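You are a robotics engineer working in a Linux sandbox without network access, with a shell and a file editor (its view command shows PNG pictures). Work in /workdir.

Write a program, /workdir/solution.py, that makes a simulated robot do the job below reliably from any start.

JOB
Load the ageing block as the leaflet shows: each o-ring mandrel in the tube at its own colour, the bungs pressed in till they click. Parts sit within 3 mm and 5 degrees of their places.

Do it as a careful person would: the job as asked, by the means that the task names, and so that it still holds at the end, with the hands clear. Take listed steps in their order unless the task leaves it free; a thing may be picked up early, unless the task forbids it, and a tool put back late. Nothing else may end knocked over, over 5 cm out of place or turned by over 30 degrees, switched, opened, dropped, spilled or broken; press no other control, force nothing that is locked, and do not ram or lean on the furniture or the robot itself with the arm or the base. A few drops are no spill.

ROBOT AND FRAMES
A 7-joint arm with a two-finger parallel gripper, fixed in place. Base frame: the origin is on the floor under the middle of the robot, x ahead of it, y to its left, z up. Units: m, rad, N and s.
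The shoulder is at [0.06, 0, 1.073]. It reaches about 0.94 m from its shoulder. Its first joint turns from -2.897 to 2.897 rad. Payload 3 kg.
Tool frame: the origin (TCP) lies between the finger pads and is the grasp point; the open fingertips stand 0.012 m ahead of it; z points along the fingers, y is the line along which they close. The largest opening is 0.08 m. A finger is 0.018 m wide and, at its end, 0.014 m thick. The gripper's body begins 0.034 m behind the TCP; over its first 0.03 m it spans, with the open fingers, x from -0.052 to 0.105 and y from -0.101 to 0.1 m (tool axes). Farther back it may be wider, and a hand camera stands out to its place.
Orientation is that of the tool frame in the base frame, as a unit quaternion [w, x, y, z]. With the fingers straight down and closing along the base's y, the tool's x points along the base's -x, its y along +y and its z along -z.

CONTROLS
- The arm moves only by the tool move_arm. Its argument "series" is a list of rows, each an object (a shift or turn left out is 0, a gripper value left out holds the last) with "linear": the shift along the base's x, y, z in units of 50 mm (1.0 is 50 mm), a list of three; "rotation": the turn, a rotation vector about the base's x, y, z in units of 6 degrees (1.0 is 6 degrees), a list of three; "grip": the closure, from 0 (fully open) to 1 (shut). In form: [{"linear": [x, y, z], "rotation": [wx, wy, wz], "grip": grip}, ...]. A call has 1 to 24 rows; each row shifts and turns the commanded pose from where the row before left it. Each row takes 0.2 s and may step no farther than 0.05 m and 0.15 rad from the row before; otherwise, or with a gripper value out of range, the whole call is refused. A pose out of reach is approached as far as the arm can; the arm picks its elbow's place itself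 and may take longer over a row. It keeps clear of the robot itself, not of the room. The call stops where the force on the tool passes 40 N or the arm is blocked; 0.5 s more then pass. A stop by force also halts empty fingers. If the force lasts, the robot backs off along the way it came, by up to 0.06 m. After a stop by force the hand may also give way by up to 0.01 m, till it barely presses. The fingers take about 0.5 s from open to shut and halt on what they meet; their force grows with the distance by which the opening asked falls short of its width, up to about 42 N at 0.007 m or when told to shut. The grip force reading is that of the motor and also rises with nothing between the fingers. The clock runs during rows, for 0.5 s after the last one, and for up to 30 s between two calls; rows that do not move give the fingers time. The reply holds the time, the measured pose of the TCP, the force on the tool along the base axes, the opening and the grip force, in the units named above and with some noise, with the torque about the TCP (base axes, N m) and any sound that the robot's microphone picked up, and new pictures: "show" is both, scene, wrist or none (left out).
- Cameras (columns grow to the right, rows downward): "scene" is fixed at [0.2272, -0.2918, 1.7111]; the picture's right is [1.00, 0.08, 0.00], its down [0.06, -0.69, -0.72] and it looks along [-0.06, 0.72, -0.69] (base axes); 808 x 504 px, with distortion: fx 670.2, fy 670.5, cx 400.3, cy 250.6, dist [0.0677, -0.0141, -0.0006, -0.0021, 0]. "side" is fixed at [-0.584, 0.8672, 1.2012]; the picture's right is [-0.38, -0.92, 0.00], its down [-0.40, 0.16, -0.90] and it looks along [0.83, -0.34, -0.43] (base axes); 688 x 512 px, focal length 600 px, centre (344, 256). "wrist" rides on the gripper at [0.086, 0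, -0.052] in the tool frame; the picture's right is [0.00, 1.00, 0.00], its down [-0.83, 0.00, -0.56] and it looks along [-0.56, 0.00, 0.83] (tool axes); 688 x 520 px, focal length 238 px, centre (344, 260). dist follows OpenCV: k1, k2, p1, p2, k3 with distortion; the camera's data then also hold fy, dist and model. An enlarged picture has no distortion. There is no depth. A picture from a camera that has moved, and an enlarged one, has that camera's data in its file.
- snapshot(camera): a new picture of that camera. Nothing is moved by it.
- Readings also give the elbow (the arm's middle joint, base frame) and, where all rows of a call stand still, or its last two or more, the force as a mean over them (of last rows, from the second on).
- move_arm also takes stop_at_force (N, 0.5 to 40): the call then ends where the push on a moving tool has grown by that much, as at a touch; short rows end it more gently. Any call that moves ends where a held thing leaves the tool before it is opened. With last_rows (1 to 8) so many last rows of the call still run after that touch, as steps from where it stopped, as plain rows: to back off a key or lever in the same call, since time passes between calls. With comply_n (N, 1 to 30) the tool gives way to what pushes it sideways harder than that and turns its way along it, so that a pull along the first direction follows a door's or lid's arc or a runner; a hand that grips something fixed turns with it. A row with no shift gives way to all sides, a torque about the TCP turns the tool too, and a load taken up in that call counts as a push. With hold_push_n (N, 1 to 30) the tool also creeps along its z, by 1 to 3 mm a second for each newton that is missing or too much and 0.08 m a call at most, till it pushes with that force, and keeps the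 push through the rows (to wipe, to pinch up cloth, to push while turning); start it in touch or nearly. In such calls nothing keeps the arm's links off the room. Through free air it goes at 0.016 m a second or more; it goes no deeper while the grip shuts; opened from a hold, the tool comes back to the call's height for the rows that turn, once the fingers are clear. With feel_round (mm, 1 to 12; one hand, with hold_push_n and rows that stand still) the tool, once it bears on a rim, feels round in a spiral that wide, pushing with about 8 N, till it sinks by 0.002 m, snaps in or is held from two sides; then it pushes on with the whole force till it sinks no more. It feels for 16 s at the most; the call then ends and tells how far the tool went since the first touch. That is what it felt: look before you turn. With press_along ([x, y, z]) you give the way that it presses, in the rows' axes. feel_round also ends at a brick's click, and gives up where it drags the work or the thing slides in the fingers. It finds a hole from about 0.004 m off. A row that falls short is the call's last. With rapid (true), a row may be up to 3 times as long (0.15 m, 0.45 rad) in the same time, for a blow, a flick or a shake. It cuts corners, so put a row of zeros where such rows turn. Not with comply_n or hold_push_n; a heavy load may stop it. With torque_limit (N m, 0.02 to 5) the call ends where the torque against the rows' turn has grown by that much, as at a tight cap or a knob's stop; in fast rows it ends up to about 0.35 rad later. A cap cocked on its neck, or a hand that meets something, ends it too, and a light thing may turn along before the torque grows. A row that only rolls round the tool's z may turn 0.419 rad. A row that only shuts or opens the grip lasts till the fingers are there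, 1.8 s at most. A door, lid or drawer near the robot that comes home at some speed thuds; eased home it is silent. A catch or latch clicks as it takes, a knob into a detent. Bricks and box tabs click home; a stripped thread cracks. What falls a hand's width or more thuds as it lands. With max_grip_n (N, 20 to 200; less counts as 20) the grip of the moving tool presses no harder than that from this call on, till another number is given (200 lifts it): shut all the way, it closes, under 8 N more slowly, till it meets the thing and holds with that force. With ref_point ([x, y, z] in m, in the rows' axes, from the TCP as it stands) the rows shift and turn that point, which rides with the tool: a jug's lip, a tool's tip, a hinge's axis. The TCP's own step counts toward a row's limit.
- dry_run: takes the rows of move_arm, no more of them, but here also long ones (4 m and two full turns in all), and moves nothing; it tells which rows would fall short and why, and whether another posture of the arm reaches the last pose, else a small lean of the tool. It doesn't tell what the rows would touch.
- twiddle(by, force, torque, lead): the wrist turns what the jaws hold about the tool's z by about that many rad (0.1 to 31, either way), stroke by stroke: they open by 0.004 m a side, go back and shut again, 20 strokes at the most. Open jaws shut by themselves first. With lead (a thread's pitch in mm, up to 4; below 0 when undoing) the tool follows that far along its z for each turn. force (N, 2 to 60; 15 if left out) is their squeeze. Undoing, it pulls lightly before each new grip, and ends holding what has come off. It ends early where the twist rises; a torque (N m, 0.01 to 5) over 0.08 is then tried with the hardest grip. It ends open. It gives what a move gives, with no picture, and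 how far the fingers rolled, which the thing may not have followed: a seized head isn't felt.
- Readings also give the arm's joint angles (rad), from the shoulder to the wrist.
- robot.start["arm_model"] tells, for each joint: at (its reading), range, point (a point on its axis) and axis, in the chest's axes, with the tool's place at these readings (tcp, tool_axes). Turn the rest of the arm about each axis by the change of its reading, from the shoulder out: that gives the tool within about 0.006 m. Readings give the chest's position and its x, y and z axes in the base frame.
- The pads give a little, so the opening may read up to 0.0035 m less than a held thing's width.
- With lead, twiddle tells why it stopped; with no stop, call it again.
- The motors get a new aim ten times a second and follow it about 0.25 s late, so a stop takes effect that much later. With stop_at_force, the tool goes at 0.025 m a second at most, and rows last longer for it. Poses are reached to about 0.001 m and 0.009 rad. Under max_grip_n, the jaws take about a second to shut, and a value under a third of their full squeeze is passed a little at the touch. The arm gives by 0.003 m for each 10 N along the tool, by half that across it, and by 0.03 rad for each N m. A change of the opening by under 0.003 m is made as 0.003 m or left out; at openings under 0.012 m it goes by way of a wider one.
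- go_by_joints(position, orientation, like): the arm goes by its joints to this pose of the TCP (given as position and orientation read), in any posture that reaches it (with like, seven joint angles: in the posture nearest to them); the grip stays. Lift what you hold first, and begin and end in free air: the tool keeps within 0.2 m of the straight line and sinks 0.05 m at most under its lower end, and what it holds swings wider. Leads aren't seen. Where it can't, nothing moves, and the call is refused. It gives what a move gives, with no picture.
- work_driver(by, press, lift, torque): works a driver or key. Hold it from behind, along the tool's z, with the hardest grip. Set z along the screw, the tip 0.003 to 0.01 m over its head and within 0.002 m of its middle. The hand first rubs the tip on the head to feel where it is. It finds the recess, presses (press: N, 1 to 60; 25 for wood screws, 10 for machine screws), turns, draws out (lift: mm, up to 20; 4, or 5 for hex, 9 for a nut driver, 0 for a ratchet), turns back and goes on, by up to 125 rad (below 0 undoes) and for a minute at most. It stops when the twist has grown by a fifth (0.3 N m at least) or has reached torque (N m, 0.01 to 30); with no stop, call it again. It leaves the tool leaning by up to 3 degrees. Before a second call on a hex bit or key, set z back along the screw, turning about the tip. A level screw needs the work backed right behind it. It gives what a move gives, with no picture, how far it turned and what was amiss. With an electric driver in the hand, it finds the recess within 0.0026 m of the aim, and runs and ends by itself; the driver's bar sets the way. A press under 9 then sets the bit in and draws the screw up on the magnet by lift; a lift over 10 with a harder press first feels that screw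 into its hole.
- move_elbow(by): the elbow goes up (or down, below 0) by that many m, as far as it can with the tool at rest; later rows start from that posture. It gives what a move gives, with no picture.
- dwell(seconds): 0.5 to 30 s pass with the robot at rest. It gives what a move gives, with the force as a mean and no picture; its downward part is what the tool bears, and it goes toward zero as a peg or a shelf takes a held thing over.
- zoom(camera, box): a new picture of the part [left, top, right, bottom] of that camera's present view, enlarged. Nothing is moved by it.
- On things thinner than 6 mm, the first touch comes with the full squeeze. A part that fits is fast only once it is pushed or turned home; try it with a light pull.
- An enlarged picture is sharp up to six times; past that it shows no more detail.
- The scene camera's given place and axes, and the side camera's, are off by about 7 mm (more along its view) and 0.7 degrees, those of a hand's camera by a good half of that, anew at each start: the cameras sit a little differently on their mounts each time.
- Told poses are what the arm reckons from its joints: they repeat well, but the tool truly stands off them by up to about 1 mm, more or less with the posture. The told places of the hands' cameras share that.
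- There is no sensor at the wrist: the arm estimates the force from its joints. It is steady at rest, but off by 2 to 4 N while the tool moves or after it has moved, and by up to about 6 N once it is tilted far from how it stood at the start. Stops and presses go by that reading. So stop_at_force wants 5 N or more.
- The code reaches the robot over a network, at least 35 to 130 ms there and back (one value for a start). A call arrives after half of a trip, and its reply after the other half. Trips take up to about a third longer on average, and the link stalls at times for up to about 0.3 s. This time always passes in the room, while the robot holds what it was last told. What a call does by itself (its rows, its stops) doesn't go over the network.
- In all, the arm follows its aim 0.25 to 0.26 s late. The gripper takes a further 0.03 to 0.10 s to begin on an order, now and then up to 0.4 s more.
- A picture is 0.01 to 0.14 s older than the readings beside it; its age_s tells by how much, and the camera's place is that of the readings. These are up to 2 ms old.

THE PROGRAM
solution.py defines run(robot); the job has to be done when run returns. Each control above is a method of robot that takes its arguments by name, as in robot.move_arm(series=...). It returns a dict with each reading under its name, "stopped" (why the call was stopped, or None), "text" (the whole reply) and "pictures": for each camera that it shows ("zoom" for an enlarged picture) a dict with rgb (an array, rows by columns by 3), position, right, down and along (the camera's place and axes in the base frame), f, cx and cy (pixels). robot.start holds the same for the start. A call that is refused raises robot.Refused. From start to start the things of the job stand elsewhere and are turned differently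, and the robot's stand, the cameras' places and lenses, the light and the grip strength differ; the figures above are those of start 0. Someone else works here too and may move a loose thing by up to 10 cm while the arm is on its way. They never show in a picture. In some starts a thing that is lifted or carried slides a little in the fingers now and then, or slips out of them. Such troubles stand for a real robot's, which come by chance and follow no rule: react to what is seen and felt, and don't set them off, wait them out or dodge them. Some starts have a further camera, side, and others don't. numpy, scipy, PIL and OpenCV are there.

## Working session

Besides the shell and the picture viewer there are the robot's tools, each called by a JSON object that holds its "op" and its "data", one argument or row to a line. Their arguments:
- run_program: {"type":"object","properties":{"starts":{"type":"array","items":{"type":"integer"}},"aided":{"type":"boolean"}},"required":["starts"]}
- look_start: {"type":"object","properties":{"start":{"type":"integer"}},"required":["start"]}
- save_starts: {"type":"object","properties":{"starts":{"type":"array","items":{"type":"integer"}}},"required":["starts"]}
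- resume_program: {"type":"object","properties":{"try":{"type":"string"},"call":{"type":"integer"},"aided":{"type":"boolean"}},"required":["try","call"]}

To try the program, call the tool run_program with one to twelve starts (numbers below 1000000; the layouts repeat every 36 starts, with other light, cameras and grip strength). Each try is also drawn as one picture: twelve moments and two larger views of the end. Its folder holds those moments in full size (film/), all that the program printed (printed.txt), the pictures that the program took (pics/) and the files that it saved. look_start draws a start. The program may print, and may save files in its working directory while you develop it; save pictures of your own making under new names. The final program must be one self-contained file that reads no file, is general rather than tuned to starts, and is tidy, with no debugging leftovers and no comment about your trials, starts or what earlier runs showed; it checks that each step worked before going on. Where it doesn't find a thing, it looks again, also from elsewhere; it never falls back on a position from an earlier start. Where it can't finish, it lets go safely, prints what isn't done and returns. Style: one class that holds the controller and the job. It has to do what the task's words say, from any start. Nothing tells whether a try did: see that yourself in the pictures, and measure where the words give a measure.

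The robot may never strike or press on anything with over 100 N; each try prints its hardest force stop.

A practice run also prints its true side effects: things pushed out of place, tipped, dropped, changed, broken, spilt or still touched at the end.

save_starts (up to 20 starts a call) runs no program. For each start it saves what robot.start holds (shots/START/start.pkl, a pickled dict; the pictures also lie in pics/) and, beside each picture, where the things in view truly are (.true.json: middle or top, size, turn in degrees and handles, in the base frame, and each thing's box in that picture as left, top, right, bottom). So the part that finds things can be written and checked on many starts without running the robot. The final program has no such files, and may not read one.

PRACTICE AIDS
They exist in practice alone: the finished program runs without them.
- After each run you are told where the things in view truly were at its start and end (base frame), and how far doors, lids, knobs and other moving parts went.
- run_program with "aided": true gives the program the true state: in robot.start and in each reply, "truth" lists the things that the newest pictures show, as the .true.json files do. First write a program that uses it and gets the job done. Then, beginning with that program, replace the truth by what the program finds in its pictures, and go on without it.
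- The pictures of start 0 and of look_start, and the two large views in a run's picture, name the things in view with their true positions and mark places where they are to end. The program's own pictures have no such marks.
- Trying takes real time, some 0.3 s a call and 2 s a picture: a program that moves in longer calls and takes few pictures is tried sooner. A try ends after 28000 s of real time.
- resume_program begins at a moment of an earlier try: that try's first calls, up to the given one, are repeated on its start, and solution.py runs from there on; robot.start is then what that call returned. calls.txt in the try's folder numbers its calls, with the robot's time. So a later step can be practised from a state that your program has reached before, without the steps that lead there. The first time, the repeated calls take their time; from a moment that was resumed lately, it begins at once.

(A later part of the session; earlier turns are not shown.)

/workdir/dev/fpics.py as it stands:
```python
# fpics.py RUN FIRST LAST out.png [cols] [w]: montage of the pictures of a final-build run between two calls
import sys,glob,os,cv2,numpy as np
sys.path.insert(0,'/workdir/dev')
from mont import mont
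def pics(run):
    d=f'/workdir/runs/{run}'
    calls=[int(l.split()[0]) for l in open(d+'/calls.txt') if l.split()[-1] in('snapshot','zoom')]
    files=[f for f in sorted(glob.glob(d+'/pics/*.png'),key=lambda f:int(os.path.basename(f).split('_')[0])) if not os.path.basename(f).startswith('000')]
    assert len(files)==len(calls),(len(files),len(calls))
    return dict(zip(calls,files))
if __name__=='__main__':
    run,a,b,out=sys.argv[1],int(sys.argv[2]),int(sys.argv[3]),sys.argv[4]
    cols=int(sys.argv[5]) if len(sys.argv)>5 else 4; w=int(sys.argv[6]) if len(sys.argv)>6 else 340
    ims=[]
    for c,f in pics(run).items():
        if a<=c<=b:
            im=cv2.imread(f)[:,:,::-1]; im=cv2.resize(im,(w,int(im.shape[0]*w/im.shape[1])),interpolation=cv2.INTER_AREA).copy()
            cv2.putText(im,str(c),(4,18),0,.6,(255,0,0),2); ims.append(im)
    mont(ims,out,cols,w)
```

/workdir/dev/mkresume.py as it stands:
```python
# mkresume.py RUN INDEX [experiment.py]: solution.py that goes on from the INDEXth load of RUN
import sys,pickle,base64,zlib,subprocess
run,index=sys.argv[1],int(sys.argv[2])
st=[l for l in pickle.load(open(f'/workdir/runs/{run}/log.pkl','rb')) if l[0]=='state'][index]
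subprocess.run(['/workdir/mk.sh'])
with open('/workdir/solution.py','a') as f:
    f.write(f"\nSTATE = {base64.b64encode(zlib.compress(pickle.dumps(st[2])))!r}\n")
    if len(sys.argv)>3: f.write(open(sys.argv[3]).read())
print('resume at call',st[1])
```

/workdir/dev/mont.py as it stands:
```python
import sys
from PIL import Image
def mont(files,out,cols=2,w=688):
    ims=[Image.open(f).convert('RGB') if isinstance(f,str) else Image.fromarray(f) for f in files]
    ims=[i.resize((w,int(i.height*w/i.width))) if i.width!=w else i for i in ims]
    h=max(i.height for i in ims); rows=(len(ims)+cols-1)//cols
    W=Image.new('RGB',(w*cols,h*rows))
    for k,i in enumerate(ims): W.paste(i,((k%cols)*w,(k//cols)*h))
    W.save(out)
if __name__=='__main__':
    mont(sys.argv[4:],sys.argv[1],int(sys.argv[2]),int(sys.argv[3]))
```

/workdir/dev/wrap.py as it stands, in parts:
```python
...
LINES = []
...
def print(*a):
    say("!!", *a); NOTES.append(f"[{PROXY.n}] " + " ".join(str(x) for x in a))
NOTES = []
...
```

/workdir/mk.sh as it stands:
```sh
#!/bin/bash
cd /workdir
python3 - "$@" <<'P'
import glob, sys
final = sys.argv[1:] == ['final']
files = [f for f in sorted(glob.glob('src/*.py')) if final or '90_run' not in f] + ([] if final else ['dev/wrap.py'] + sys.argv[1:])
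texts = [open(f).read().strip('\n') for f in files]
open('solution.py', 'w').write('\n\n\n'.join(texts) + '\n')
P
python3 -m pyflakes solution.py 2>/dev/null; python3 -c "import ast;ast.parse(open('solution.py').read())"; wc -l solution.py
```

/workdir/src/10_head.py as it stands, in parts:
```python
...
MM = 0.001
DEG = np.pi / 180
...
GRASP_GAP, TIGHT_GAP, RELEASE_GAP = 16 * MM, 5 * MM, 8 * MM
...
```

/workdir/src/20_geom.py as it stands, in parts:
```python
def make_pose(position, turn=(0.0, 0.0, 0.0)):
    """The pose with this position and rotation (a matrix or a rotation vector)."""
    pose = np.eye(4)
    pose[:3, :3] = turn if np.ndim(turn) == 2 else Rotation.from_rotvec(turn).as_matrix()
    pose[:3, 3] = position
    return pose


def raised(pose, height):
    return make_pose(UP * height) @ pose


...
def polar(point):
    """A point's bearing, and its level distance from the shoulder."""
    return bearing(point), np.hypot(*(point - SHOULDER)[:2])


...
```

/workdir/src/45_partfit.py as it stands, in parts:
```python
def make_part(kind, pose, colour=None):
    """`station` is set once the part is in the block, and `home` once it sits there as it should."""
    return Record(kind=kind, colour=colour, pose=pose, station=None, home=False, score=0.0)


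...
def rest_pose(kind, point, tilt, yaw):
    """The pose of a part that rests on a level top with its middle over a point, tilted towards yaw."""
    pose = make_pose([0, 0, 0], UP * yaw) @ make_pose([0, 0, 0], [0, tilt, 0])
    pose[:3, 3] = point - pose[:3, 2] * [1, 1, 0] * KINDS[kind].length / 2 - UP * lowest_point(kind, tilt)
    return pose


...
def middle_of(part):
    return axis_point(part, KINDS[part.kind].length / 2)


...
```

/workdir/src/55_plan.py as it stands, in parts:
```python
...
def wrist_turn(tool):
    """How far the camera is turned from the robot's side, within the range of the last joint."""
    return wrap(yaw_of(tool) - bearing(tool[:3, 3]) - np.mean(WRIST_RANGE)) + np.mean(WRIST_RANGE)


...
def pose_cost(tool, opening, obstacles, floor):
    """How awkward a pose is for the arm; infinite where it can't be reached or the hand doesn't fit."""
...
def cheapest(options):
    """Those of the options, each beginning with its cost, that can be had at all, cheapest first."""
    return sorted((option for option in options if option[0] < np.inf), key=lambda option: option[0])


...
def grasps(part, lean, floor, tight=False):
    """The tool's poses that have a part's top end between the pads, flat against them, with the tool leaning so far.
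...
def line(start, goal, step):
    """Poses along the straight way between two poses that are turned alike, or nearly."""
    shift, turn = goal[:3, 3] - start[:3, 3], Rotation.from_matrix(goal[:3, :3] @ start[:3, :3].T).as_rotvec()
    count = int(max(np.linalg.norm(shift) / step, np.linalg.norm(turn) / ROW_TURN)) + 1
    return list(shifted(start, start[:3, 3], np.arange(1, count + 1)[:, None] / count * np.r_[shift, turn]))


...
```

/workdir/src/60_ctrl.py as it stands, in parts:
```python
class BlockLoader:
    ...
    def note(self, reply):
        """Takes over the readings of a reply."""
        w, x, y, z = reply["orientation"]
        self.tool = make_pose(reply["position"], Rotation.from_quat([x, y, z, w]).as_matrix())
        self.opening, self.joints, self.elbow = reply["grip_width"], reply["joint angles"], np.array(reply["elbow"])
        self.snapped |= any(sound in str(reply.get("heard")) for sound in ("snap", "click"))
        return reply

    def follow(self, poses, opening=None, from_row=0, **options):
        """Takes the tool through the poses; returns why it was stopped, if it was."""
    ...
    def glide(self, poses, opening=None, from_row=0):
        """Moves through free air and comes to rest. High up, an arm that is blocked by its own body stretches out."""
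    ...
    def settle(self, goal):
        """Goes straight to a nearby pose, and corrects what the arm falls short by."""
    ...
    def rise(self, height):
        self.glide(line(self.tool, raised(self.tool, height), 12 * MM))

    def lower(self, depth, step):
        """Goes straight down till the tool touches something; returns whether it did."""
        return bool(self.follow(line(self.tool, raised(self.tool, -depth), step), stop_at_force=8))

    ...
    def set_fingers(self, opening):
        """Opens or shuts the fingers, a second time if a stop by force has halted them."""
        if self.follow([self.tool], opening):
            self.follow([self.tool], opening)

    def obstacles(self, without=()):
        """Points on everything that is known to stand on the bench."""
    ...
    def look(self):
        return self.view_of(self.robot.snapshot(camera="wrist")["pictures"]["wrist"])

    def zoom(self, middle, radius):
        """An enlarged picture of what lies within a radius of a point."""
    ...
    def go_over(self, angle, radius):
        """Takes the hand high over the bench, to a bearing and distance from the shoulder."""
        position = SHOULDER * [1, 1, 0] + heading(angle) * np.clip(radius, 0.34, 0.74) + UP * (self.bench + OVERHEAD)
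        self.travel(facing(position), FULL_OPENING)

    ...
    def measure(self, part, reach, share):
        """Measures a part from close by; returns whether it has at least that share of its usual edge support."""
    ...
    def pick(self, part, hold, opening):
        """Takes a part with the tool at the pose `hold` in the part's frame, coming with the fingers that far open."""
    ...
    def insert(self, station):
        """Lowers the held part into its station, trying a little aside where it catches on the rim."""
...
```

{"op": "resume_program", "data": {
  "try": "079_start257",
  "call": 353
}}

```text
start 257: the program ran to its end; ended at 543 s after 17 calls; force stops 0; side effects: ab bung1 on the floor; picture: runs/080_start257/film.png
truly, at the start (base frame, m): ageing block middle [0.338, 0.579, 0.757], turned -43.0 degrees; ageing tube middle [-0.056, 0.808, 0.772], turned -104.0 degrees; ageing tube middle [0.085, 0.761, 0.776], turned 51.0 degrees; ageing tube middle [0.076, 0.851, 0.776], turned 51.0 degrees; ageing tube middle [0.215, 0.731, 0.772], turned -74.0 degrees; o-ring mandrel middle [0.349, 0.392, 0.762], turned -27.0 degrees; o-ring mandrel middle [0.213, 0.422, 0.762], turned 16.0 degrees; o-ring mandrel middle [0.486, 0.352, 0.762], turned 41.0 degrees; o-ring mandrel middle [0.289, 0.34, 0.762], turned 65.0 degrees; vent pipe middle [0.444, 0.472, 0.766], turned 36.0 degrees; vent pipe middle [0.471, 0.434, 0.766], turned 36.0 degrees; vent pipe middle [0.482, 0.499, 0.766], turned 36.0 degrees; vent pipe middle [0.509, 0.461, 0.766], turned 36.0 degrees; bored bung middle [0.058, 0.5, 0.742], turned -121.0 degrees; bored bung middle [0.151, 0.602, 0.742], turned -62.0 degrees; bored bung middle [0.107,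 0.441, 0.742], turned -6.0 degrees
truly, at the end (base frame, m): ageing block middle [0.338, 0.579, 0.757], turned -43.0 degrees; ageing tube middle [0.364, 0.566, 0.787], turned -89.0 degrees; ageing tube middle [0.323, 0.604, 0.787], turned 175.0 degrees; ageing tube middle [0.407, 0.527, 0.787], turned 60.0 degrees; ageing tube middle [0.281, 0.643, 0.787], turned -29.0 degrees; o-ring mandrel middle [0.28, 0.643, 0.781], turned 23.0 degrees; o-ring mandrel middle [0.322, 0.605, 0.781], turned 128.0 degrees; o-ring mandrel middle [0.364, 0.567, 0.781], turned 58.0 degrees; o-ring mandrel middle [0.406, 0.527, 0.781], turned 56.0 degrees; vent pipe middle [0.444, 0.472, 0.766], turned 36.0 degrees; vent pipe middle [0.471, 0.434, 0.766], turned 36.0 degrees; vent pipe middle [0.482, 0.499, 0.766], turned 36.0 degrees; vent pipe middle [0.509, 0.461, 0.766], turned 36.0 degrees; bored bung middle [0.281, 0.643, 0.83], turned -29.0 degrees; bored bung middle [1.187, 1.4, 0.015], turned 28.0 degrees; bored bung middle [0.323, 0.604, 0.83], turned 175.0 degrees
start call 1 w 26.7 F [-0.8  0.2  2.2] z 750.1
28 call 3 w 27.7 F [-1.   0.2  1.4] z 750.0
31 call 5 w 30.7 F [-1.   0.2  1.4] z 750.1
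34 call 7 w 33.8 F [-0.9  0.2  1.3] z 750.0
37 call 9 w 36.6 F [-1.   0.3  1.4] z 750.1
42 call 11 w 41.8 F [-0.9  0.2  1.4] z 750.1
49 call 13 w 48.6 F [-1.   0.2  1.4] z 750.0
up call 15 w 48.6 F [-1.5 -0.9  0.1] z 769.9
loaded 11 clicked 3 calls 15 real 12
```

```bash
cd /workdir && python3 - <<'P'
import sys,glob,os,cv2; sys.path.insert(0,'dev')
from mont import mont
fs=[f for f in sorted(glob.glob('runs/080_start257/pics/*zoom.png'),key=lambda f:int(os.path.basename(f).split('_')[0]))][-8:]
print([os.path.basename(f) for f in fs]); mont(fs,'/tmp/a.png',4,380)
P
grep -o 'heard.*' runs/080_start257/detail.txt
```

```text
['398_zoom.png', '400_zoom.png', '402_zoom.png', '404_zoom.png', '406_zoom.png', '408_zoom.png', '410_zoom.png', '412_zoom.png']
heard thud, thud call 2
```

View /tmp/a.png

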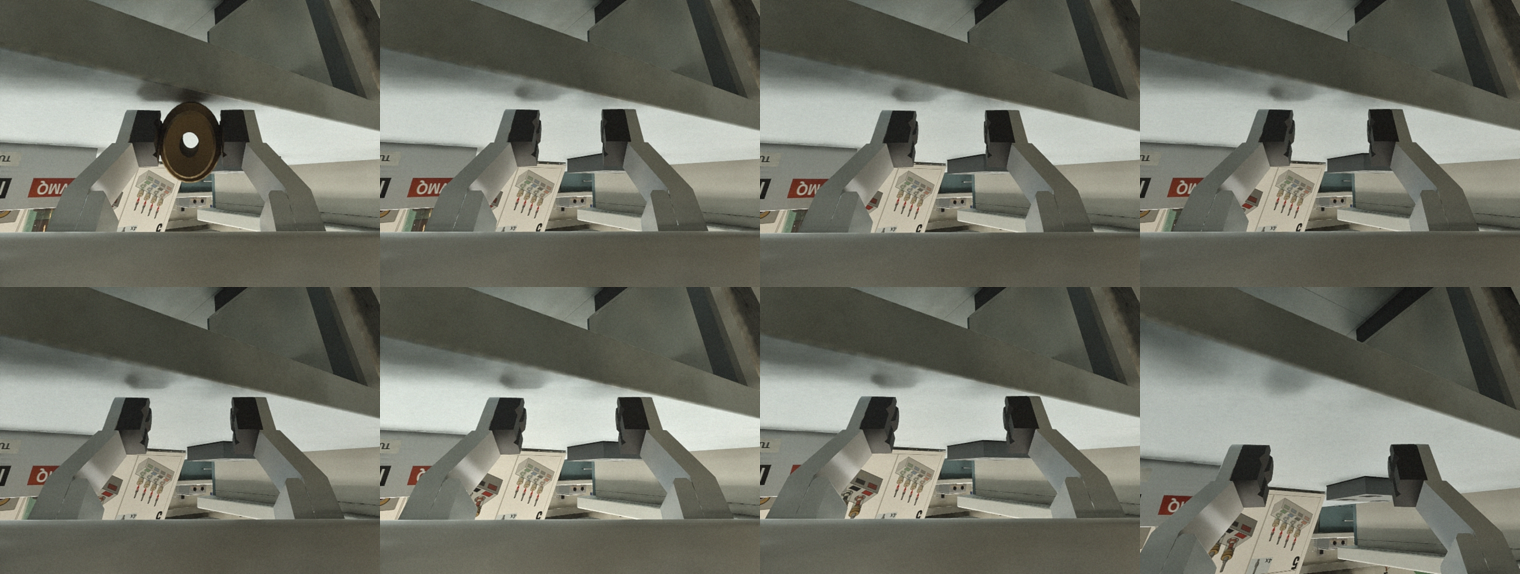

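```bash
cd /workdir; cat > dev/x_rel.py <<'P'
def _exp(job):
    p=job.tool[:3,3].copy()
    def show(name):
        job.zoom(p,.06); NOTES.append(f"{name} call {job.robot.n} w {job.opening*1e3:.1f} F {job.force} z {job.tool[2,3]*1e3:.1f}")
    job.glide(line(job.tool,raised(job.tool,4*MM),2*MM)); show('up4')
    job.follow([job.tool],49*MM); show(49)
    job.rise(.03); show('up'); NOTES.extend(l for l in LINES if 'heard' in l)
EXPERIMENT=_exp
P
python3 dev/mkresume.py 079_start257 12 dev/x_rel.py; grep -l 'put down' runs/*/detail.txt | while read f; do grep -B3 -A6 '^put down' $f | grep -E '^bung|rest|heard|Setback' | awk -v r=$(basename $(dirname $f)) '/^bung/{b=1} b{print r, substr($0,1,100)}' | head -5; done | tail -40
```

```text
2146 solution.py
resume at call 305
061_start204 bung 3 tilt 67 call 346 t 509.5: at [447. 210. 740.] turn 16 lean 12 hold [ 0. -0. 21.] open 49 plan
061_start204    rest [ 563.  -104.3  747. ] tilt 90
061_start204 bung 3 tilt 90 call 364 t 536.2: at [ 563. -104.  747.] turn -8 lean -45 hold [ 0.  0. 25.] open 49 
074_start235 bung 3 tilt 180 call 336 t 482.3: at [436. 280. 754.] turn 73 lean -50 hold [0. 0. 8.] open 49 plan 
074_start235    rest [518.1  47.7 746.4] tilt 90
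074_start235 bung 3 tilt 90 call 356 t 518.3: at [518.  48. 746.] turn -6 lean -45 hold [ 0.  0. 25.] open 49 pla
079_start257 bung 3 tilt 180 call 337 t 500.8: at [175. 560. 754.] turn 72 lean -50 hold [0. 0. 8.] open 49 plan 
079_start257    heard thud call 354
```

{"op": "resume_program", "data": {
  "try": "079_start257",
  "call": 353
}}

```text
start 257: the program ran to its end; ended at 539 s after 8 calls; force stops 0; side effects: ab bung1 on the floor; picture: runs/081_start257/film.png
truly, at the start (base frame, m): ageing block middle [0.338, 0.579, 0.757], turned -43.0 degrees; ageing tube middle [-0.056, 0.808, 0.772], turned -104.0 degrees; ageing tube middle [0.085, 0.761, 0.776], turned 51.0 degrees; ageing tube middle [0.076, 0.851, 0.776], turned 51.0 degrees; ageing tube middle [0.215, 0.731, 0.772], turned -74.0 degrees; o-ring mandrel middle [0.349, 0.392, 0.762], turned -27.0 degrees; o-ring mandrel middle [0.213, 0.422, 0.762], turned 16.0 degrees; o-ring mandrel middle [0.486, 0.352, 0.762], turned 41.0 degrees; o-ring mandrel middle [0.289, 0.34, 0.762], turned 65.0 degrees; vent pipe middle [0.444, 0.472, 0.766], turned 36.0 degrees; vent pipe middle [0.471, 0.434, 0.766], turned 36.0 degrees; vent pipe middle [0.482, 0.499, 0.766], turned 36.0 degrees; vent pipe middle [0.509, 0.461, 0.766], turned 36.0 degrees; bored bung middle [0.058, 0.5, 0.742], turned -121.0 degrees; bored bung middle [0.151, 0.602, 0.742], turned -62.0 degrees; bored bung middle [0.107, 0.441, 0.742], turned -6.0 degrees
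truly, at the end (base frame, m): ageing block middle [0.338, 0.579, 0.757], turned -43.0 degrees; ageing tube middle [0.364, 0.566, 0.787], turned -89.0 degrees; ageing tube middle [0.323, 0.604, 0.787], turned 175.0 degrees; ageing tube middle [0.407, 0.527, 0.787], turned 60.0 degrees; ageing tube middle [0.281, 0.643, 0.787], turned -29.0 degrees; o-ring mandrel middle [0.28, 0.643, 0.781], turned 23.0 degrees; o-ring mandrel middle [0.322, 0.605, 0.781], turned 128.0 degrees; o-ring mandrel middle [0.364, 0.567, 0.781], turned 58.0 degrees; o-ring mandrel middle [0.406, 0.527, 0.781], turned 56.0 degrees; vent pipe middle [0.444, 0.472, 0.766], turned 36.0 degrees; vent pipe middle [0.471, 0.434, 0.766], turned 36.0 degrees; vent pipe middle [0.482, 0.499, 0.766], turned 36.0 degrees; vent pipe middle [0.509, 0.461, 0.766], turned 36.0 degrees; bored bung middle [0.281, 0.643, 0.83], turned -29.0 degrees; bored bung middle [-0.291, 0.171, 0.014], turned 83.0 degrees; bored bung middle [0.323, 0.604, 0.83], turned 175.0 degrees
up4 call 2 w 26.7 F [-1.6 -0.1  0.4] z 753.7
49 call 4 w 48.6 F [-1.7 -0.1  0.5] z 753.7
up call 6 w 48.6 F [-1.   0.   0.4] z 783.3
   heard thud call 3
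   heard thud, thud call 5
loaded 11 clicked 3 calls 6 real 7
```

```bash
cd /workdir && cat > dev/x_rel.py <<'P'
def _exp(job):
    p=job.tool[:3,3].copy()
    for w in (20,23.2,26.4,29.6,32.8,36,49):
        r=job.note(job.robot.move_arm(series=[{"grip":1-w/80},{},{}]))
        job.zoom(p,.04); NOTES.append(f"{w} w {job.opening*1e3:.1f} grip {r['finger_force']} F {job.force} {r.get('heard')}")
    job.rise(.03); job.zoom(p,.06)
EXPERIMENT=_exp
P
python3 dev/mkresume.py 079_start257 12 dev/x_rel.py
```

```text
2146 solution.py
resume at call 305
```

{"op": "resume_program", "data": {
  "try": "079_start257",
  "call": 353
}}

```text
start 257: the program ran to its end; ended at 546 s after 18 calls; force stops 0; side effects: ab bung1 on the floor; picture: runs/082_start257/film.png
truly, at the start (base frame, m): ageing block middle [0.338, 0.579, 0.757], turned -43.0 degrees; ageing tube middle [-0.056, 0.808, 0.772], turned -104.0 degrees; ageing tube middle [0.085, 0.761, 0.776], turned 51.0 degrees; ageing tube middle [0.076, 0.851, 0.776], turned 51.0 degrees; ageing tube middle [0.215, 0.731, 0.772], turned -74.0 degrees; o-ring mandrel middle [0.349, 0.392, 0.762], turned -27.0 degrees; o-ring mandrel middle [0.213, 0.422, 0.762], turned 16.0 degrees; o-ring mandrel middle [0.486, 0.352, 0.762], turned 41.0 degrees; o-ring mandrel middle [0.289, 0.34, 0.762], turned 65.0 degrees; vent pipe middle [0.444, 0.472, 0.766], turned 36.0 degrees; vent pipe middle [0.471, 0.434, 0.766], turned 36.0 degrees; vent pipe middle [0.482, 0.499, 0.766], turned 36.0 degrees; vent pipe middle [0.509, 0.461, 0.766], turned 36.0 degrees; bored bung middle [0.058, 0.5, 0.742], turned -121.0 degrees; bored bung middle [0.151, 0.602, 0.742], turned -62.0 degrees; bored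 bung middle [0.107, 0.441, 0.742], turned -6.0 degrees
truly, at the end (base frame, m): ageing block middle [0.338, 0.579, 0.757], turned -43.0 degrees; ageing tube middle [0.364, 0.566, 0.787], turned -89.0 degrees; ageing tube middle [0.323, 0.604, 0.787], turned 175.0 degrees; ageing tube middle [0.407, 0.527, 0.787], turned 60.0 degrees; ageing tube middle [0.281, 0.643, 0.787], turned -29.0 degrees; o-ring mandrel middle [0.28, 0.643, 0.781], turned 23.0 degrees; o-ring mandrel middle [0.322, 0.605, 0.781], turned 128.0 degrees; o-ring mandrel middle [0.364, 0.567, 0.781], turned 58.0 degrees; o-ring mandrel middle [0.406, 0.527, 0.781], turned 56.0 degrees; vent pipe middle [0.444, 0.472, 0.766], turned 36.0 degrees; vent pipe middle [0.471, 0.434, 0.766], turned 36.0 degrees; vent pipe middle [0.482, 0.499, 0.766], turned 36.0 degrees; vent pipe middle [0.509, 0.461, 0.766], turned 36.0 degrees; bored bung middle [0.281, 0.643, 0.83], turned -29.0 degrees; bored bung middle [-0.295, -0.006, 0.014], turned 79.0 degrees; bored bung middle [0.323, 0.604, 0.83], turned 175.0 degrees
20 w 26.7 grip 34.5 F [-0.7  0.3  2.3] None
23.2 w 28.2 grip 23.6 F [-1.   0.2  1.4] None
26.4 w 29.4 grip 16.0 F [-0.9  0.2  1.4] None
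29.6 w 29.4 grip 0.0 F [-0.9  0.2  1.3] thud, thud
32.8 w 32.3 grip 0.1 F [-1.   0.2  1.4] None
36 w 36.5 grip 0.1 F [-1.   0.2  1.3] None
49 w 49.4 grip 0.0 F [-1.   0.2  1.3] None
loaded 11 clicked 3 calls 16 real 15
```

```bash
cd /workdir && cat > dev/x_rel.py <<'P'
def _exp(job):
    job.parts=[p for p in job.parts if p.kind!='bung' or p.station is not None]
    part=make_part('bung',rest_pose('bung',np.array([.1749,.5603,job.bench]),np.pi,0.)); job.parts.append(part)
    for lean in LEANLIST:
        obs=job.obstacles([part])
        opts=cheapest((pose_cost(t,49*MM,obs,job.bench)+abs(wrist_turn(t)-72*DEG)*3,t) for t in grasps(part,lean*DEG,job.bench))
        tool=opts[0][1]; n=len(LINES)
        job.pick(part,np.linalg.inv(part.pose)@tool,49*MM); w=job.opening
        job.rise(UPBY*MM); job.zoom(job.tool[:3,3],.04)
        job.held=None; job.parts.append(part); job.set_fingers(job.opening+GRASP_GAP); job.rise(.04)
        before=middle_of(part); ok=job.measure(part,8*MM,.8)
        NOTES.append(f"lean {lean} w {w*1e3:.1f} still {ok} moved {(middle_of(part)-before)*1e3} {[l for l in LINES[n:] if 'heard' in l]}")
        if not ok: break
EXPERIMENT=_exp
LEANLIST=(0,-12,-24,-32,-39,-45,-50,-50,-50); UPBY=3
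P
python3 dev/mkresume.py 079_start257 12 dev/x_rel.py
```

```text
2146 solution.py
resume at call 305
```

{"op": "resume_program", "data": {
  "try": "079_start257",
  "call": 337
}}

```text
start 257: the program ran to its end; ended at 636 s after 125 calls; force stops 0; side effects: none; picture: runs/083_start257/film.png
truly, at the start (base frame, m): ageing block middle [0.338, 0.579, 0.757], turned -43.0 degrees; ageing tube middle [-0.056, 0.808, 0.772], turned -104.0 degrees; ageing tube middle [0.085, 0.761, 0.776], turned 51.0 degrees; ageing tube middle [0.076, 0.851, 0.776], turned 51.0 degrees; ageing tube middle [0.215, 0.731, 0.772], turned -74.0 degrees; o-ring mandrel middle [0.349, 0.392, 0.762], turned -27.0 degrees; o-ring mandrel middle [0.213, 0.422, 0.762], turned 16.0 degrees; o-ring mandrel middle [0.486, 0.352, 0.762], turned 41.0 degrees; o-ring mandrel middle [0.289, 0.34, 0.762], turned 65.0 degrees; vent pipe middle [0.444, 0.472, 0.766], turned 36.0 degrees; vent pipe middle [0.471, 0.434, 0.766], turned 36.0 degrees; vent pipe middle [0.482, 0.499, 0.766], turned 36.0 degrees; vent pipe middle [0.509, 0.461, 0.766], turned 36.0 degrees; bored bung middle [0.058, 0.5, 0.742], turned -121.0 degrees; bored bung middle [0.151, 0.602, 0.742], turned -62.0 degrees; bored bung middle [0.107, 0.441, 0.742], turned -6.0 degrees
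truly, at the end (base frame, m): 
lean 0 w 25.1 still True moved [-2.5 -0.1 -0.1] []
lean -12 w 25.0 still True moved [-0.4 -0.3 -0. ] []
lean -24 w 25.8 still True moved [ 0.1  0.1 -0. ] []
lean -32 w 25.6 still True moved [-0.6 -0.8 -0.1] []
lean -39 w 26.2 still True moved [ 0.1  0.3 -0.1] []
lean -45 w 26.4 still True moved [-0.1 -0.2 -0.1] []
lean -50 w 26.6 still True moved [-0.  -0.1  0. ] []
lean -50 w 26.2 still True moved [-0.2 -0.3  0. ] []
lean -50 w 26.2 still True moved [-0.4  0.1  0.1] []
loaded 11 clicked 3 calls 123 real 127
```

```bash
cd /workdir && grep 'held#350' runs/079_start257/detail.txt; grep -A8 '^put down' runs/074_start235/detail.txt | cut -c1-120; python3 - <<'P'
import sys,glob,os,cv2; sys.path.insert(0,'dev')
from fpics import *
def z(r): return sorted(glob.glob(f'runs/{r}/pics/*zoom.png'),key=lambda f:int(os.path.basename(f).split('_')[0]))
P=pics('074_start235'); c=[k for k in P if 346<k<354]; print(c)
mont([z('083_start257')[-2],pics('079_start257')[350],z('082_start257')[-8],z('082_start257')[-6],P[c[0]]],'/tmp/a.png',3,500)
P
```

```text
   held#350 0.84 dfoot [ 0.1 -0.2  0.1] dtop [ 0.1 -0.1  0.1]
   held#350 0.84 dfoot [-0.5 -0.1  0.6] dtop [-0.5 -0.1  0.6]
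   held#350 0.83 dfoot [ 0.4 -0.   0. ] dtop [ 0.4 -0.  -0.1]
   held#350 0.84 dfoot [-0.4 -0.1  0.6] dtop [-0.5 -0.1  0.5]
put down call 347
   held#351 0.76 dfoot [-0.2  0.  -0.2] dtop [-0.2  0.  -0.2]
   held#351 0.86 dfoot [-1.1  0.1  0.7] dtop [-1.1  0.1  0.7]
   held#351 0.85 dfoot [-1.   0.   0.6] dtop [-0.9  0.   0.7]
   held#351 0.85 dfoot [-1.2  0.   0.7] dtop [-1.1  0.   0.8]
   rest [518.1  47.7 746.4] tilt 90
bung 3 tilt 90 call 356 t 518.3: at [518.  48. 746.] turn -6 lean -45 hold [ 0.  0. 25.] open 49 plan s 0.4
   bung#359 0.72 dfoot [-4.9  0.2  0.1] dtop [-4.9  0.1 -0.1]
   bung#364 0.77 dfoot [-0.2 -0.1 -0.2] dtop [-0.2 -0.  -0.2]
[351]
```

View /tmp/a.png

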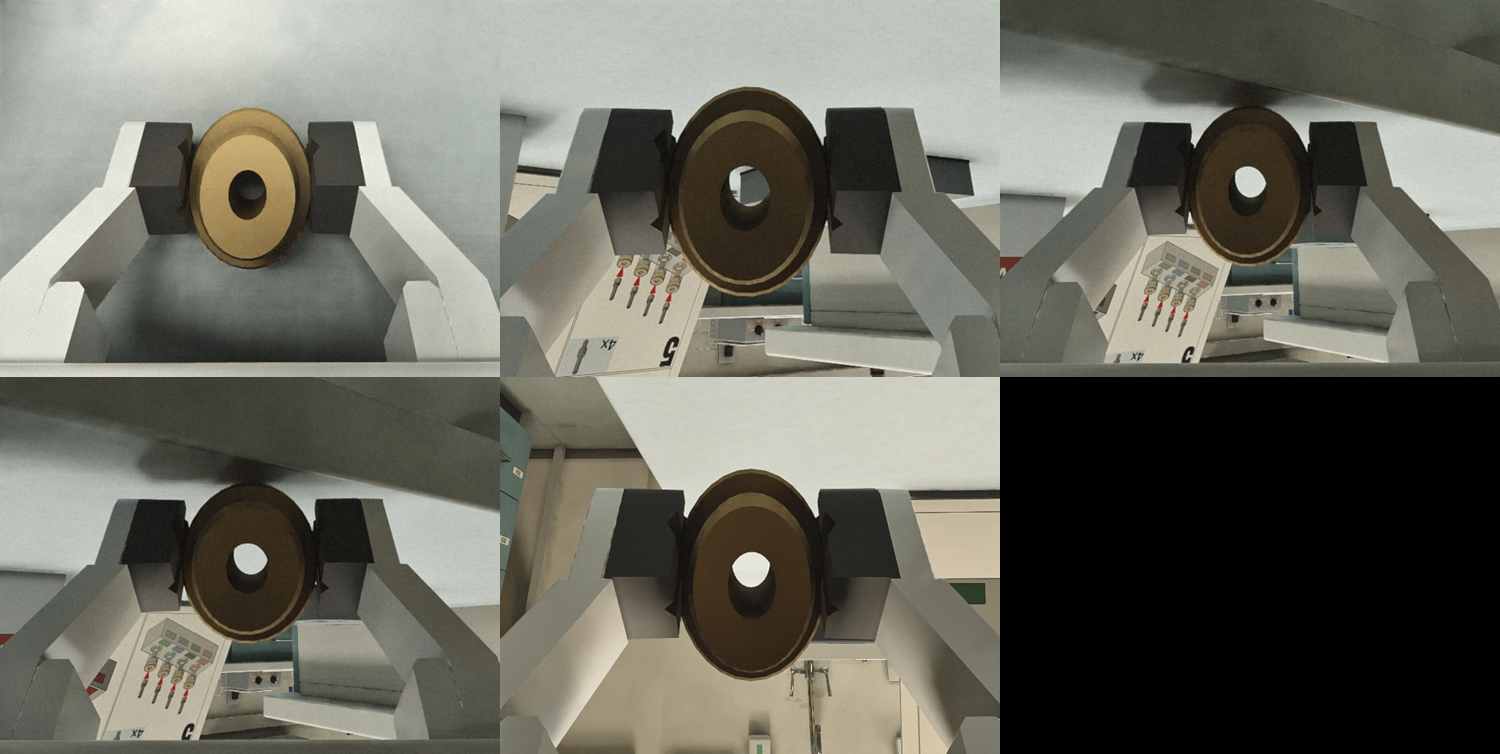

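```bash
cd /workdir && cat > dev/x_rel.py <<'P'
def _exp(job):
    job.parts=[p for p in job.parts if p.kind!='bung' or p.station is not None]
    goal=make_pose([.04,.07,0])@job.tool
    job.settle(goal); job.lower(25*MM,2.5*MM); p=job.tool[:3,3].copy()
    job.set_fingers(job.opening+GRASP_GAP); job.zoom(p,.05); job.rise(.054); job.zoom(p,.08)
    job.go_over(*polar(p)); job.look(); NOTES.append(f"{p} {[l for l in LINES if 'heard' in l]}")
EXPERIMENT=_exp
P
python3 dev/mkresume.py 079_start257 12 dev/x_rel.py; sed -n 1,120p src/50_spot.py
```

```text
2146 solution.py
resume at call 305
def block_box(pose, above=0.0):
    """The block, with the room up to some height over its top."""
    return make_box(pose, BLOCK_SIZE * [-0.5, -0.5, -1], BLOCK_SIZE * [0.5, 0.5, 0] + UP * above)


def leaflet_box(x, y, yaw, bench):
    """The leaflet's face, by the middle of its lower edge and the way it looks."""
    pose = make_pose([x, y, bench], UP * yaw) @ make_pose([0, 0, 0], [0, -LEAFLET_LEAN, 0])
    return make_box(pose, [-3 * MM, -LEAFLET_WIDTH / 2, 0], [0, LEAFLET_WIDTH / 2, LEAFLET_LENGTH])


def holder_box(kind, pose):
    half = HOLDERS[kind].width / 2
    return make_box(pose, [-half, -half, 0], [half, half, HOLDER_HEIGHT])


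def holder_holes(kind, height):
    return lattice(*[np.array([-0.5, 0.5]) * HOLDERS[kind].pitch] * 2, [height])


def box_distance(box, points):
    local = apply(np.linalg.inv(box.pose), points)
    return np.linalg.norm(local - np.clip(local, box.low, box.high), axis=-1)


def open_pixels(view, boxes):
    """A mask of the picture: one where neither the hand nor one of the boxes shows."""
    height, width = view.log.shape[:2]
    pixels = lattice(np.arange(0, height, 4), np.arange(0, width, 4))[:, ::-1] + 1.5
    ends = view.eye + np.c_[(pixels - view.centre) / view.focal, np.ones(len(pixels))] @ view.axes
    covered = hidden_by_hand(view, ends)
    for box in boxes:
        covered |= hidden_by(view, box, ends)
    mask = (~covered).reshape(-1, (width + 3) // 4).astype(np.float32)
    return cv2.resize(mask, None, fx=4, fy=4)[:height, :width]


def bench_colour(views, block):
    """The colour of the bench: the palest and bluest of what lies round the block."""
    points = apply(block, lattice(span(0.2, 0.01), span(0.12, 0.01), [-BLOCK_SIZE[2]]))
    colours = []
    for view in views:
        pixels = project(view, points)
        colours.append(sample(view.log, pixels)[sample(open_pixels(view, [block_box(block)]), pixels) > 0.99])
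    colours = np.concatenate(colours)
    paleness = colours @ SHADE_AXES.T @ [1, -3, -3]
    return np.median(colours[paleness > np.percentile(paleness, 60)], axis=0)


def shade_map(view, bench, name):
    """How much each pixel is of the named shade, from 0 to 1."""
    middle, spread = (np.array(values, np.float32) for values in SHADES[name])
    off = ((cv2.GaussianBlur(view.log, (0, 0), 0.8) - bench) @ SHADE_AXES.T - middle) / spread
    return 1 / (1 + np.einsum("...c,...c", off, off) ** 2 / 2)


def spot_leaflet(views, bench, block):
    """The leaflet's face, found by the step from card to anything else along its outline."""
    height = block[2, 3] - BLOCK_SIZE[2]
    masks = [open_pixels(view, [block_box(block)]) for view in views]
    layers = [np.dstack([shade_map(view, bench, "card") * mask, mask]) for view, mask in zip(views, masks)]
    across, upward = np.linspace(-0.47, 0.47, 10) * LEAFLET_WIDTH, np.linspace(0.05, 0.95, 6) * LEAFLET_LENGTH
    sides = [(lattice([0], across, [0]), -UP), (lattice([0], across, [LEAFLET_LENGTH]), UP)]
    sides += [(lattice([0], [side * LEAFLET_WIDTH / 2], upward), [0, side, 0]) for side in (-1, 1)]
    best = np.array([*block[:2, 3] + heading(bearing(block[:3, 3]))[:2] * 0.1, bearing(block[:3, 3]) + np.pi])
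    for reach, step, swing in ((0.3, 20 * MM, 75 * DEG), (24 * MM, 6 * MM, 9 * DEG), (6 * MM, 2 * MM, 2 * DEG)):
        border = [np.vstack([points + side * 0.8 * step * np.array(out) for points, out in sides]) for side in (-1, 1)]
        places = lattice(span(reach, step), span(reach, step), [0])
        scores = {}
        for yaw in best[2] + span(swing, step / 0.2):
            points = apply(leaflet_box(*best[:2], yaw, height).pose, np.array(border)) + places[:, None, None]
            steps = 0
            for view, layer in zip(views, layers):
                inside, outside = sample(layer, project(view, points)).transpose(1, 0, 2, 3)
                steps = steps + (inside[..., 0] * outside[..., 1] - outside[..., 0] * inside[..., 1]).mean(1)
            scores[(*best[:2] + places[steps.argmax(), :2], yaw)] = steps.max()
        best = np.array(max(scores, key=scores.get))
    return leaflet_box(*best, height)


def make_chart(views, bench, middle, reach, height, boxes):
    """Views of the bench, to be laid over one another on a grid; what the boxes hide doesn't count."""
    steps = span(reach, CELL)
    return Record(views=views, bench=bench, cells=lattice(steps, steps, [0]).reshape(len(steps), -1, 3)
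                  + [*middle[:2], height], masks=[open_pixels(view, boxes) for view in views])


def agreement(chart, name, heights):
    """For each cell, how well all views show a shade at these heights over it."""
    total, weight = 0.0, 1e-6
    for view, mask in zip(chart.views, chart.masks):
        layer = np.dstack([np.log(shade_map(view, chart.bench, name) + 0.3) * mask, mask])
        for height in heights:
            values = sample(layer, project(view, chart.cells + UP * height))
            total, weight = total + values[..., 0], weight + values[..., 1]
    return (np.exp(total / weight) - 0.3) * ramp(weight / len(heights), 0.2, 0.8)


def stands_out(level, distance, radius, rim):
    """A map's mean where `distance` is under the radius, less its mean in a rim round that."""
    inside, around = distance <= radius, (distance > radius + CELL) & (distance <= radius + CELL + rim)
    return cv2.filter2D(level.astype(np.float32), -1, inside / inside.sum() - around / around.sum())


def confirm(views, edges_in, pose, pivot, sweep):
    """The twist of a pose that the edges in all views bear out best: (pose, edge support)."""
    poses = shifted(pose, pivot, sweep)
    total, weight = 0.0, 1e-6
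    for view in views:
        edges = edges_in(view)
        if len(edges.points) >= 10:
            share = edges.weight.sum() / np.linalg.norm(pivot - view.eye) ** 2
            sparse = some_edges(edges, slice(None, None, len(edges.points) // 120 + 1))
            total, weight = total + share * edge_support(view, sparse, poses, 1 * MM), weight + share
    support = np.broadcast_to(total / weight, len(poses))
    return poses[support.argmax()], support.max()


def confirm_part(views, part, reach, floor=0.0, rise=0.0):
    """Moves a part to where the views show it best, and notes their support as its score."""
```

{"op": "resume_program", "data": {
  "try": "079_start257",
  "call": 352
}}

```text
start 257: the program ran to its end; ended at 546 s after 11 calls; force stops 0; side effects: none; picture: runs/084_start257/film.png
truly, at the start (base frame, m): ageing block middle [0.338, 0.579, 0.757], turned -43.0 degrees; ageing tube middle [-0.056, 0.808, 0.772], turned -104.0 degrees; ageing tube middle [0.085, 0.761, 0.776], turned 51.0 degrees; ageing tube middle [0.076, 0.851, 0.776], turned 51.0 degrees; ageing tube middle [0.215, 0.731, 0.772], turned -74.0 degrees; o-ring mandrel middle [0.349, 0.392, 0.762], turned -27.0 degrees; o-ring mandrel middle [0.213, 0.422, 0.762], turned 16.0 degrees; o-ring mandrel middle [0.486, 0.352, 0.762], turned 41.0 degrees; o-ring mandrel middle [0.289, 0.34, 0.762], turned 65.0 degrees; vent pipe middle [0.444, 0.472, 0.766], turned 36.0 degrees; vent pipe middle [0.471, 0.434, 0.766], turned 36.0 degrees; vent pipe middle [0.482, 0.499, 0.766], turned 36.0 degrees; vent pipe middle [0.509, 0.461, 0.766], turned 36.0 degrees; bored bung middle [0.058, 0.5, 0.742], turned -121.0 degrees; bored bung middle [0.151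, 0.602, 0.742], turned -62.0 degrees; bored bung middle [0.107, 0.441, 0.742], turned -6.0 degrees
truly, at the end (base frame, m): ageing block middle [0.338, 0.579, 0.757], turned -43.0 degrees; ageing tube middle [0.364, 0.566, 0.787], turned -89.0 degrees; ageing tube middle [0.323, 0.604, 0.787], turned 175.0 degrees; ageing tube middle [0.407, 0.527, 0.787], turned 60.0 degrees; ageing tube middle [0.281, 0.643, 0.787], turned -29.0 degrees; o-ring mandrel middle [0.28, 0.643, 0.781], turned 23.0 degrees; o-ring mandrel middle [0.322, 0.605, 0.781], turned 128.0 degrees; o-ring mandrel middle [0.364, 0.567, 0.781], turned 58.0 degrees; o-ring mandrel middle [0.406, 0.527, 0.781], turned 56.0 degrees; vent pipe middle [0.444, 0.472, 0.766], turned 36.0 degrees; vent pipe middle [0.471, 0.434, 0.766], turned 36.0 degrees; vent pipe middle [0.482, 0.499, 0.766], turned 36.0 degrees; vent pipe middle [0.509, 0.461, 0.766], turned 36.0 degrees; bored bung middle [0.281, 0.643, 0.83], turned -29.0 degrees; bored bung middle [0.116, 0.536, 0.745], turned -5.0 degrees; bored bung middle [0.323, 0.604, 0.83], turned 175.0 degrees
[0.1 0.5 0.8] []
loaded 11 clicked 3 calls 9 real 15
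```

```bash
cd /workdir && wc -l src/* && grep -n "parkings\|bench_spots\|def is_in_area\|def get_bearings\|def agreement\|def shade_map" src/*
```

```text
   101 src/10_head.py
    51 src/15_parts.py
    60 src/20_geom.py
    93 src/30_view.py
    66 src/35_hand.py
   224 src/40_edges.py
   218 src/45_partfit.py
   227 src/50_spot.py
   140 src/55_plan.py
   818 src/60_ctrl.py
     2 src/90_run.py
  2000 total
src/50_spot.py:50:def shade_map(view, bench, name):
src/50_spot.py:88:def agreement(chart, name, heights):
src/60_ctrl.py:12:        self.holders, self.parts, self.bench_spots = {}, [], None
src/60_ctrl.py:351:    def is_in_area(self, point):
src/60_ctrl.py:353:        spots, margin = (self.block[None, :3, 3], 0.5) if self.bench_spots is None else (self.bench_spots, 0.2)
src/60_ctrl.py:377:    def get_bearings(self, attempt):
src/60_ctrl.py:390:        self.bench_spots = (feet[:, None] + feet).reshape(-1, 3) / 2
src/60_ctrl.py:485:    def parkings(self, kind, grip, obstacles):
src/60_ctrl.py:487:        model, options, spots = KINDS[kind], [], self.bench_spots
src/60_ctrl.py:550:                    ends[key] = (self.parkings(part.kind, grip, obstacles) if station is None
src/60_ctrl.py:592:            others = [option[1:] for option in self.parkings(part.kind, self.grip, self.obstacles())[:20]]
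```

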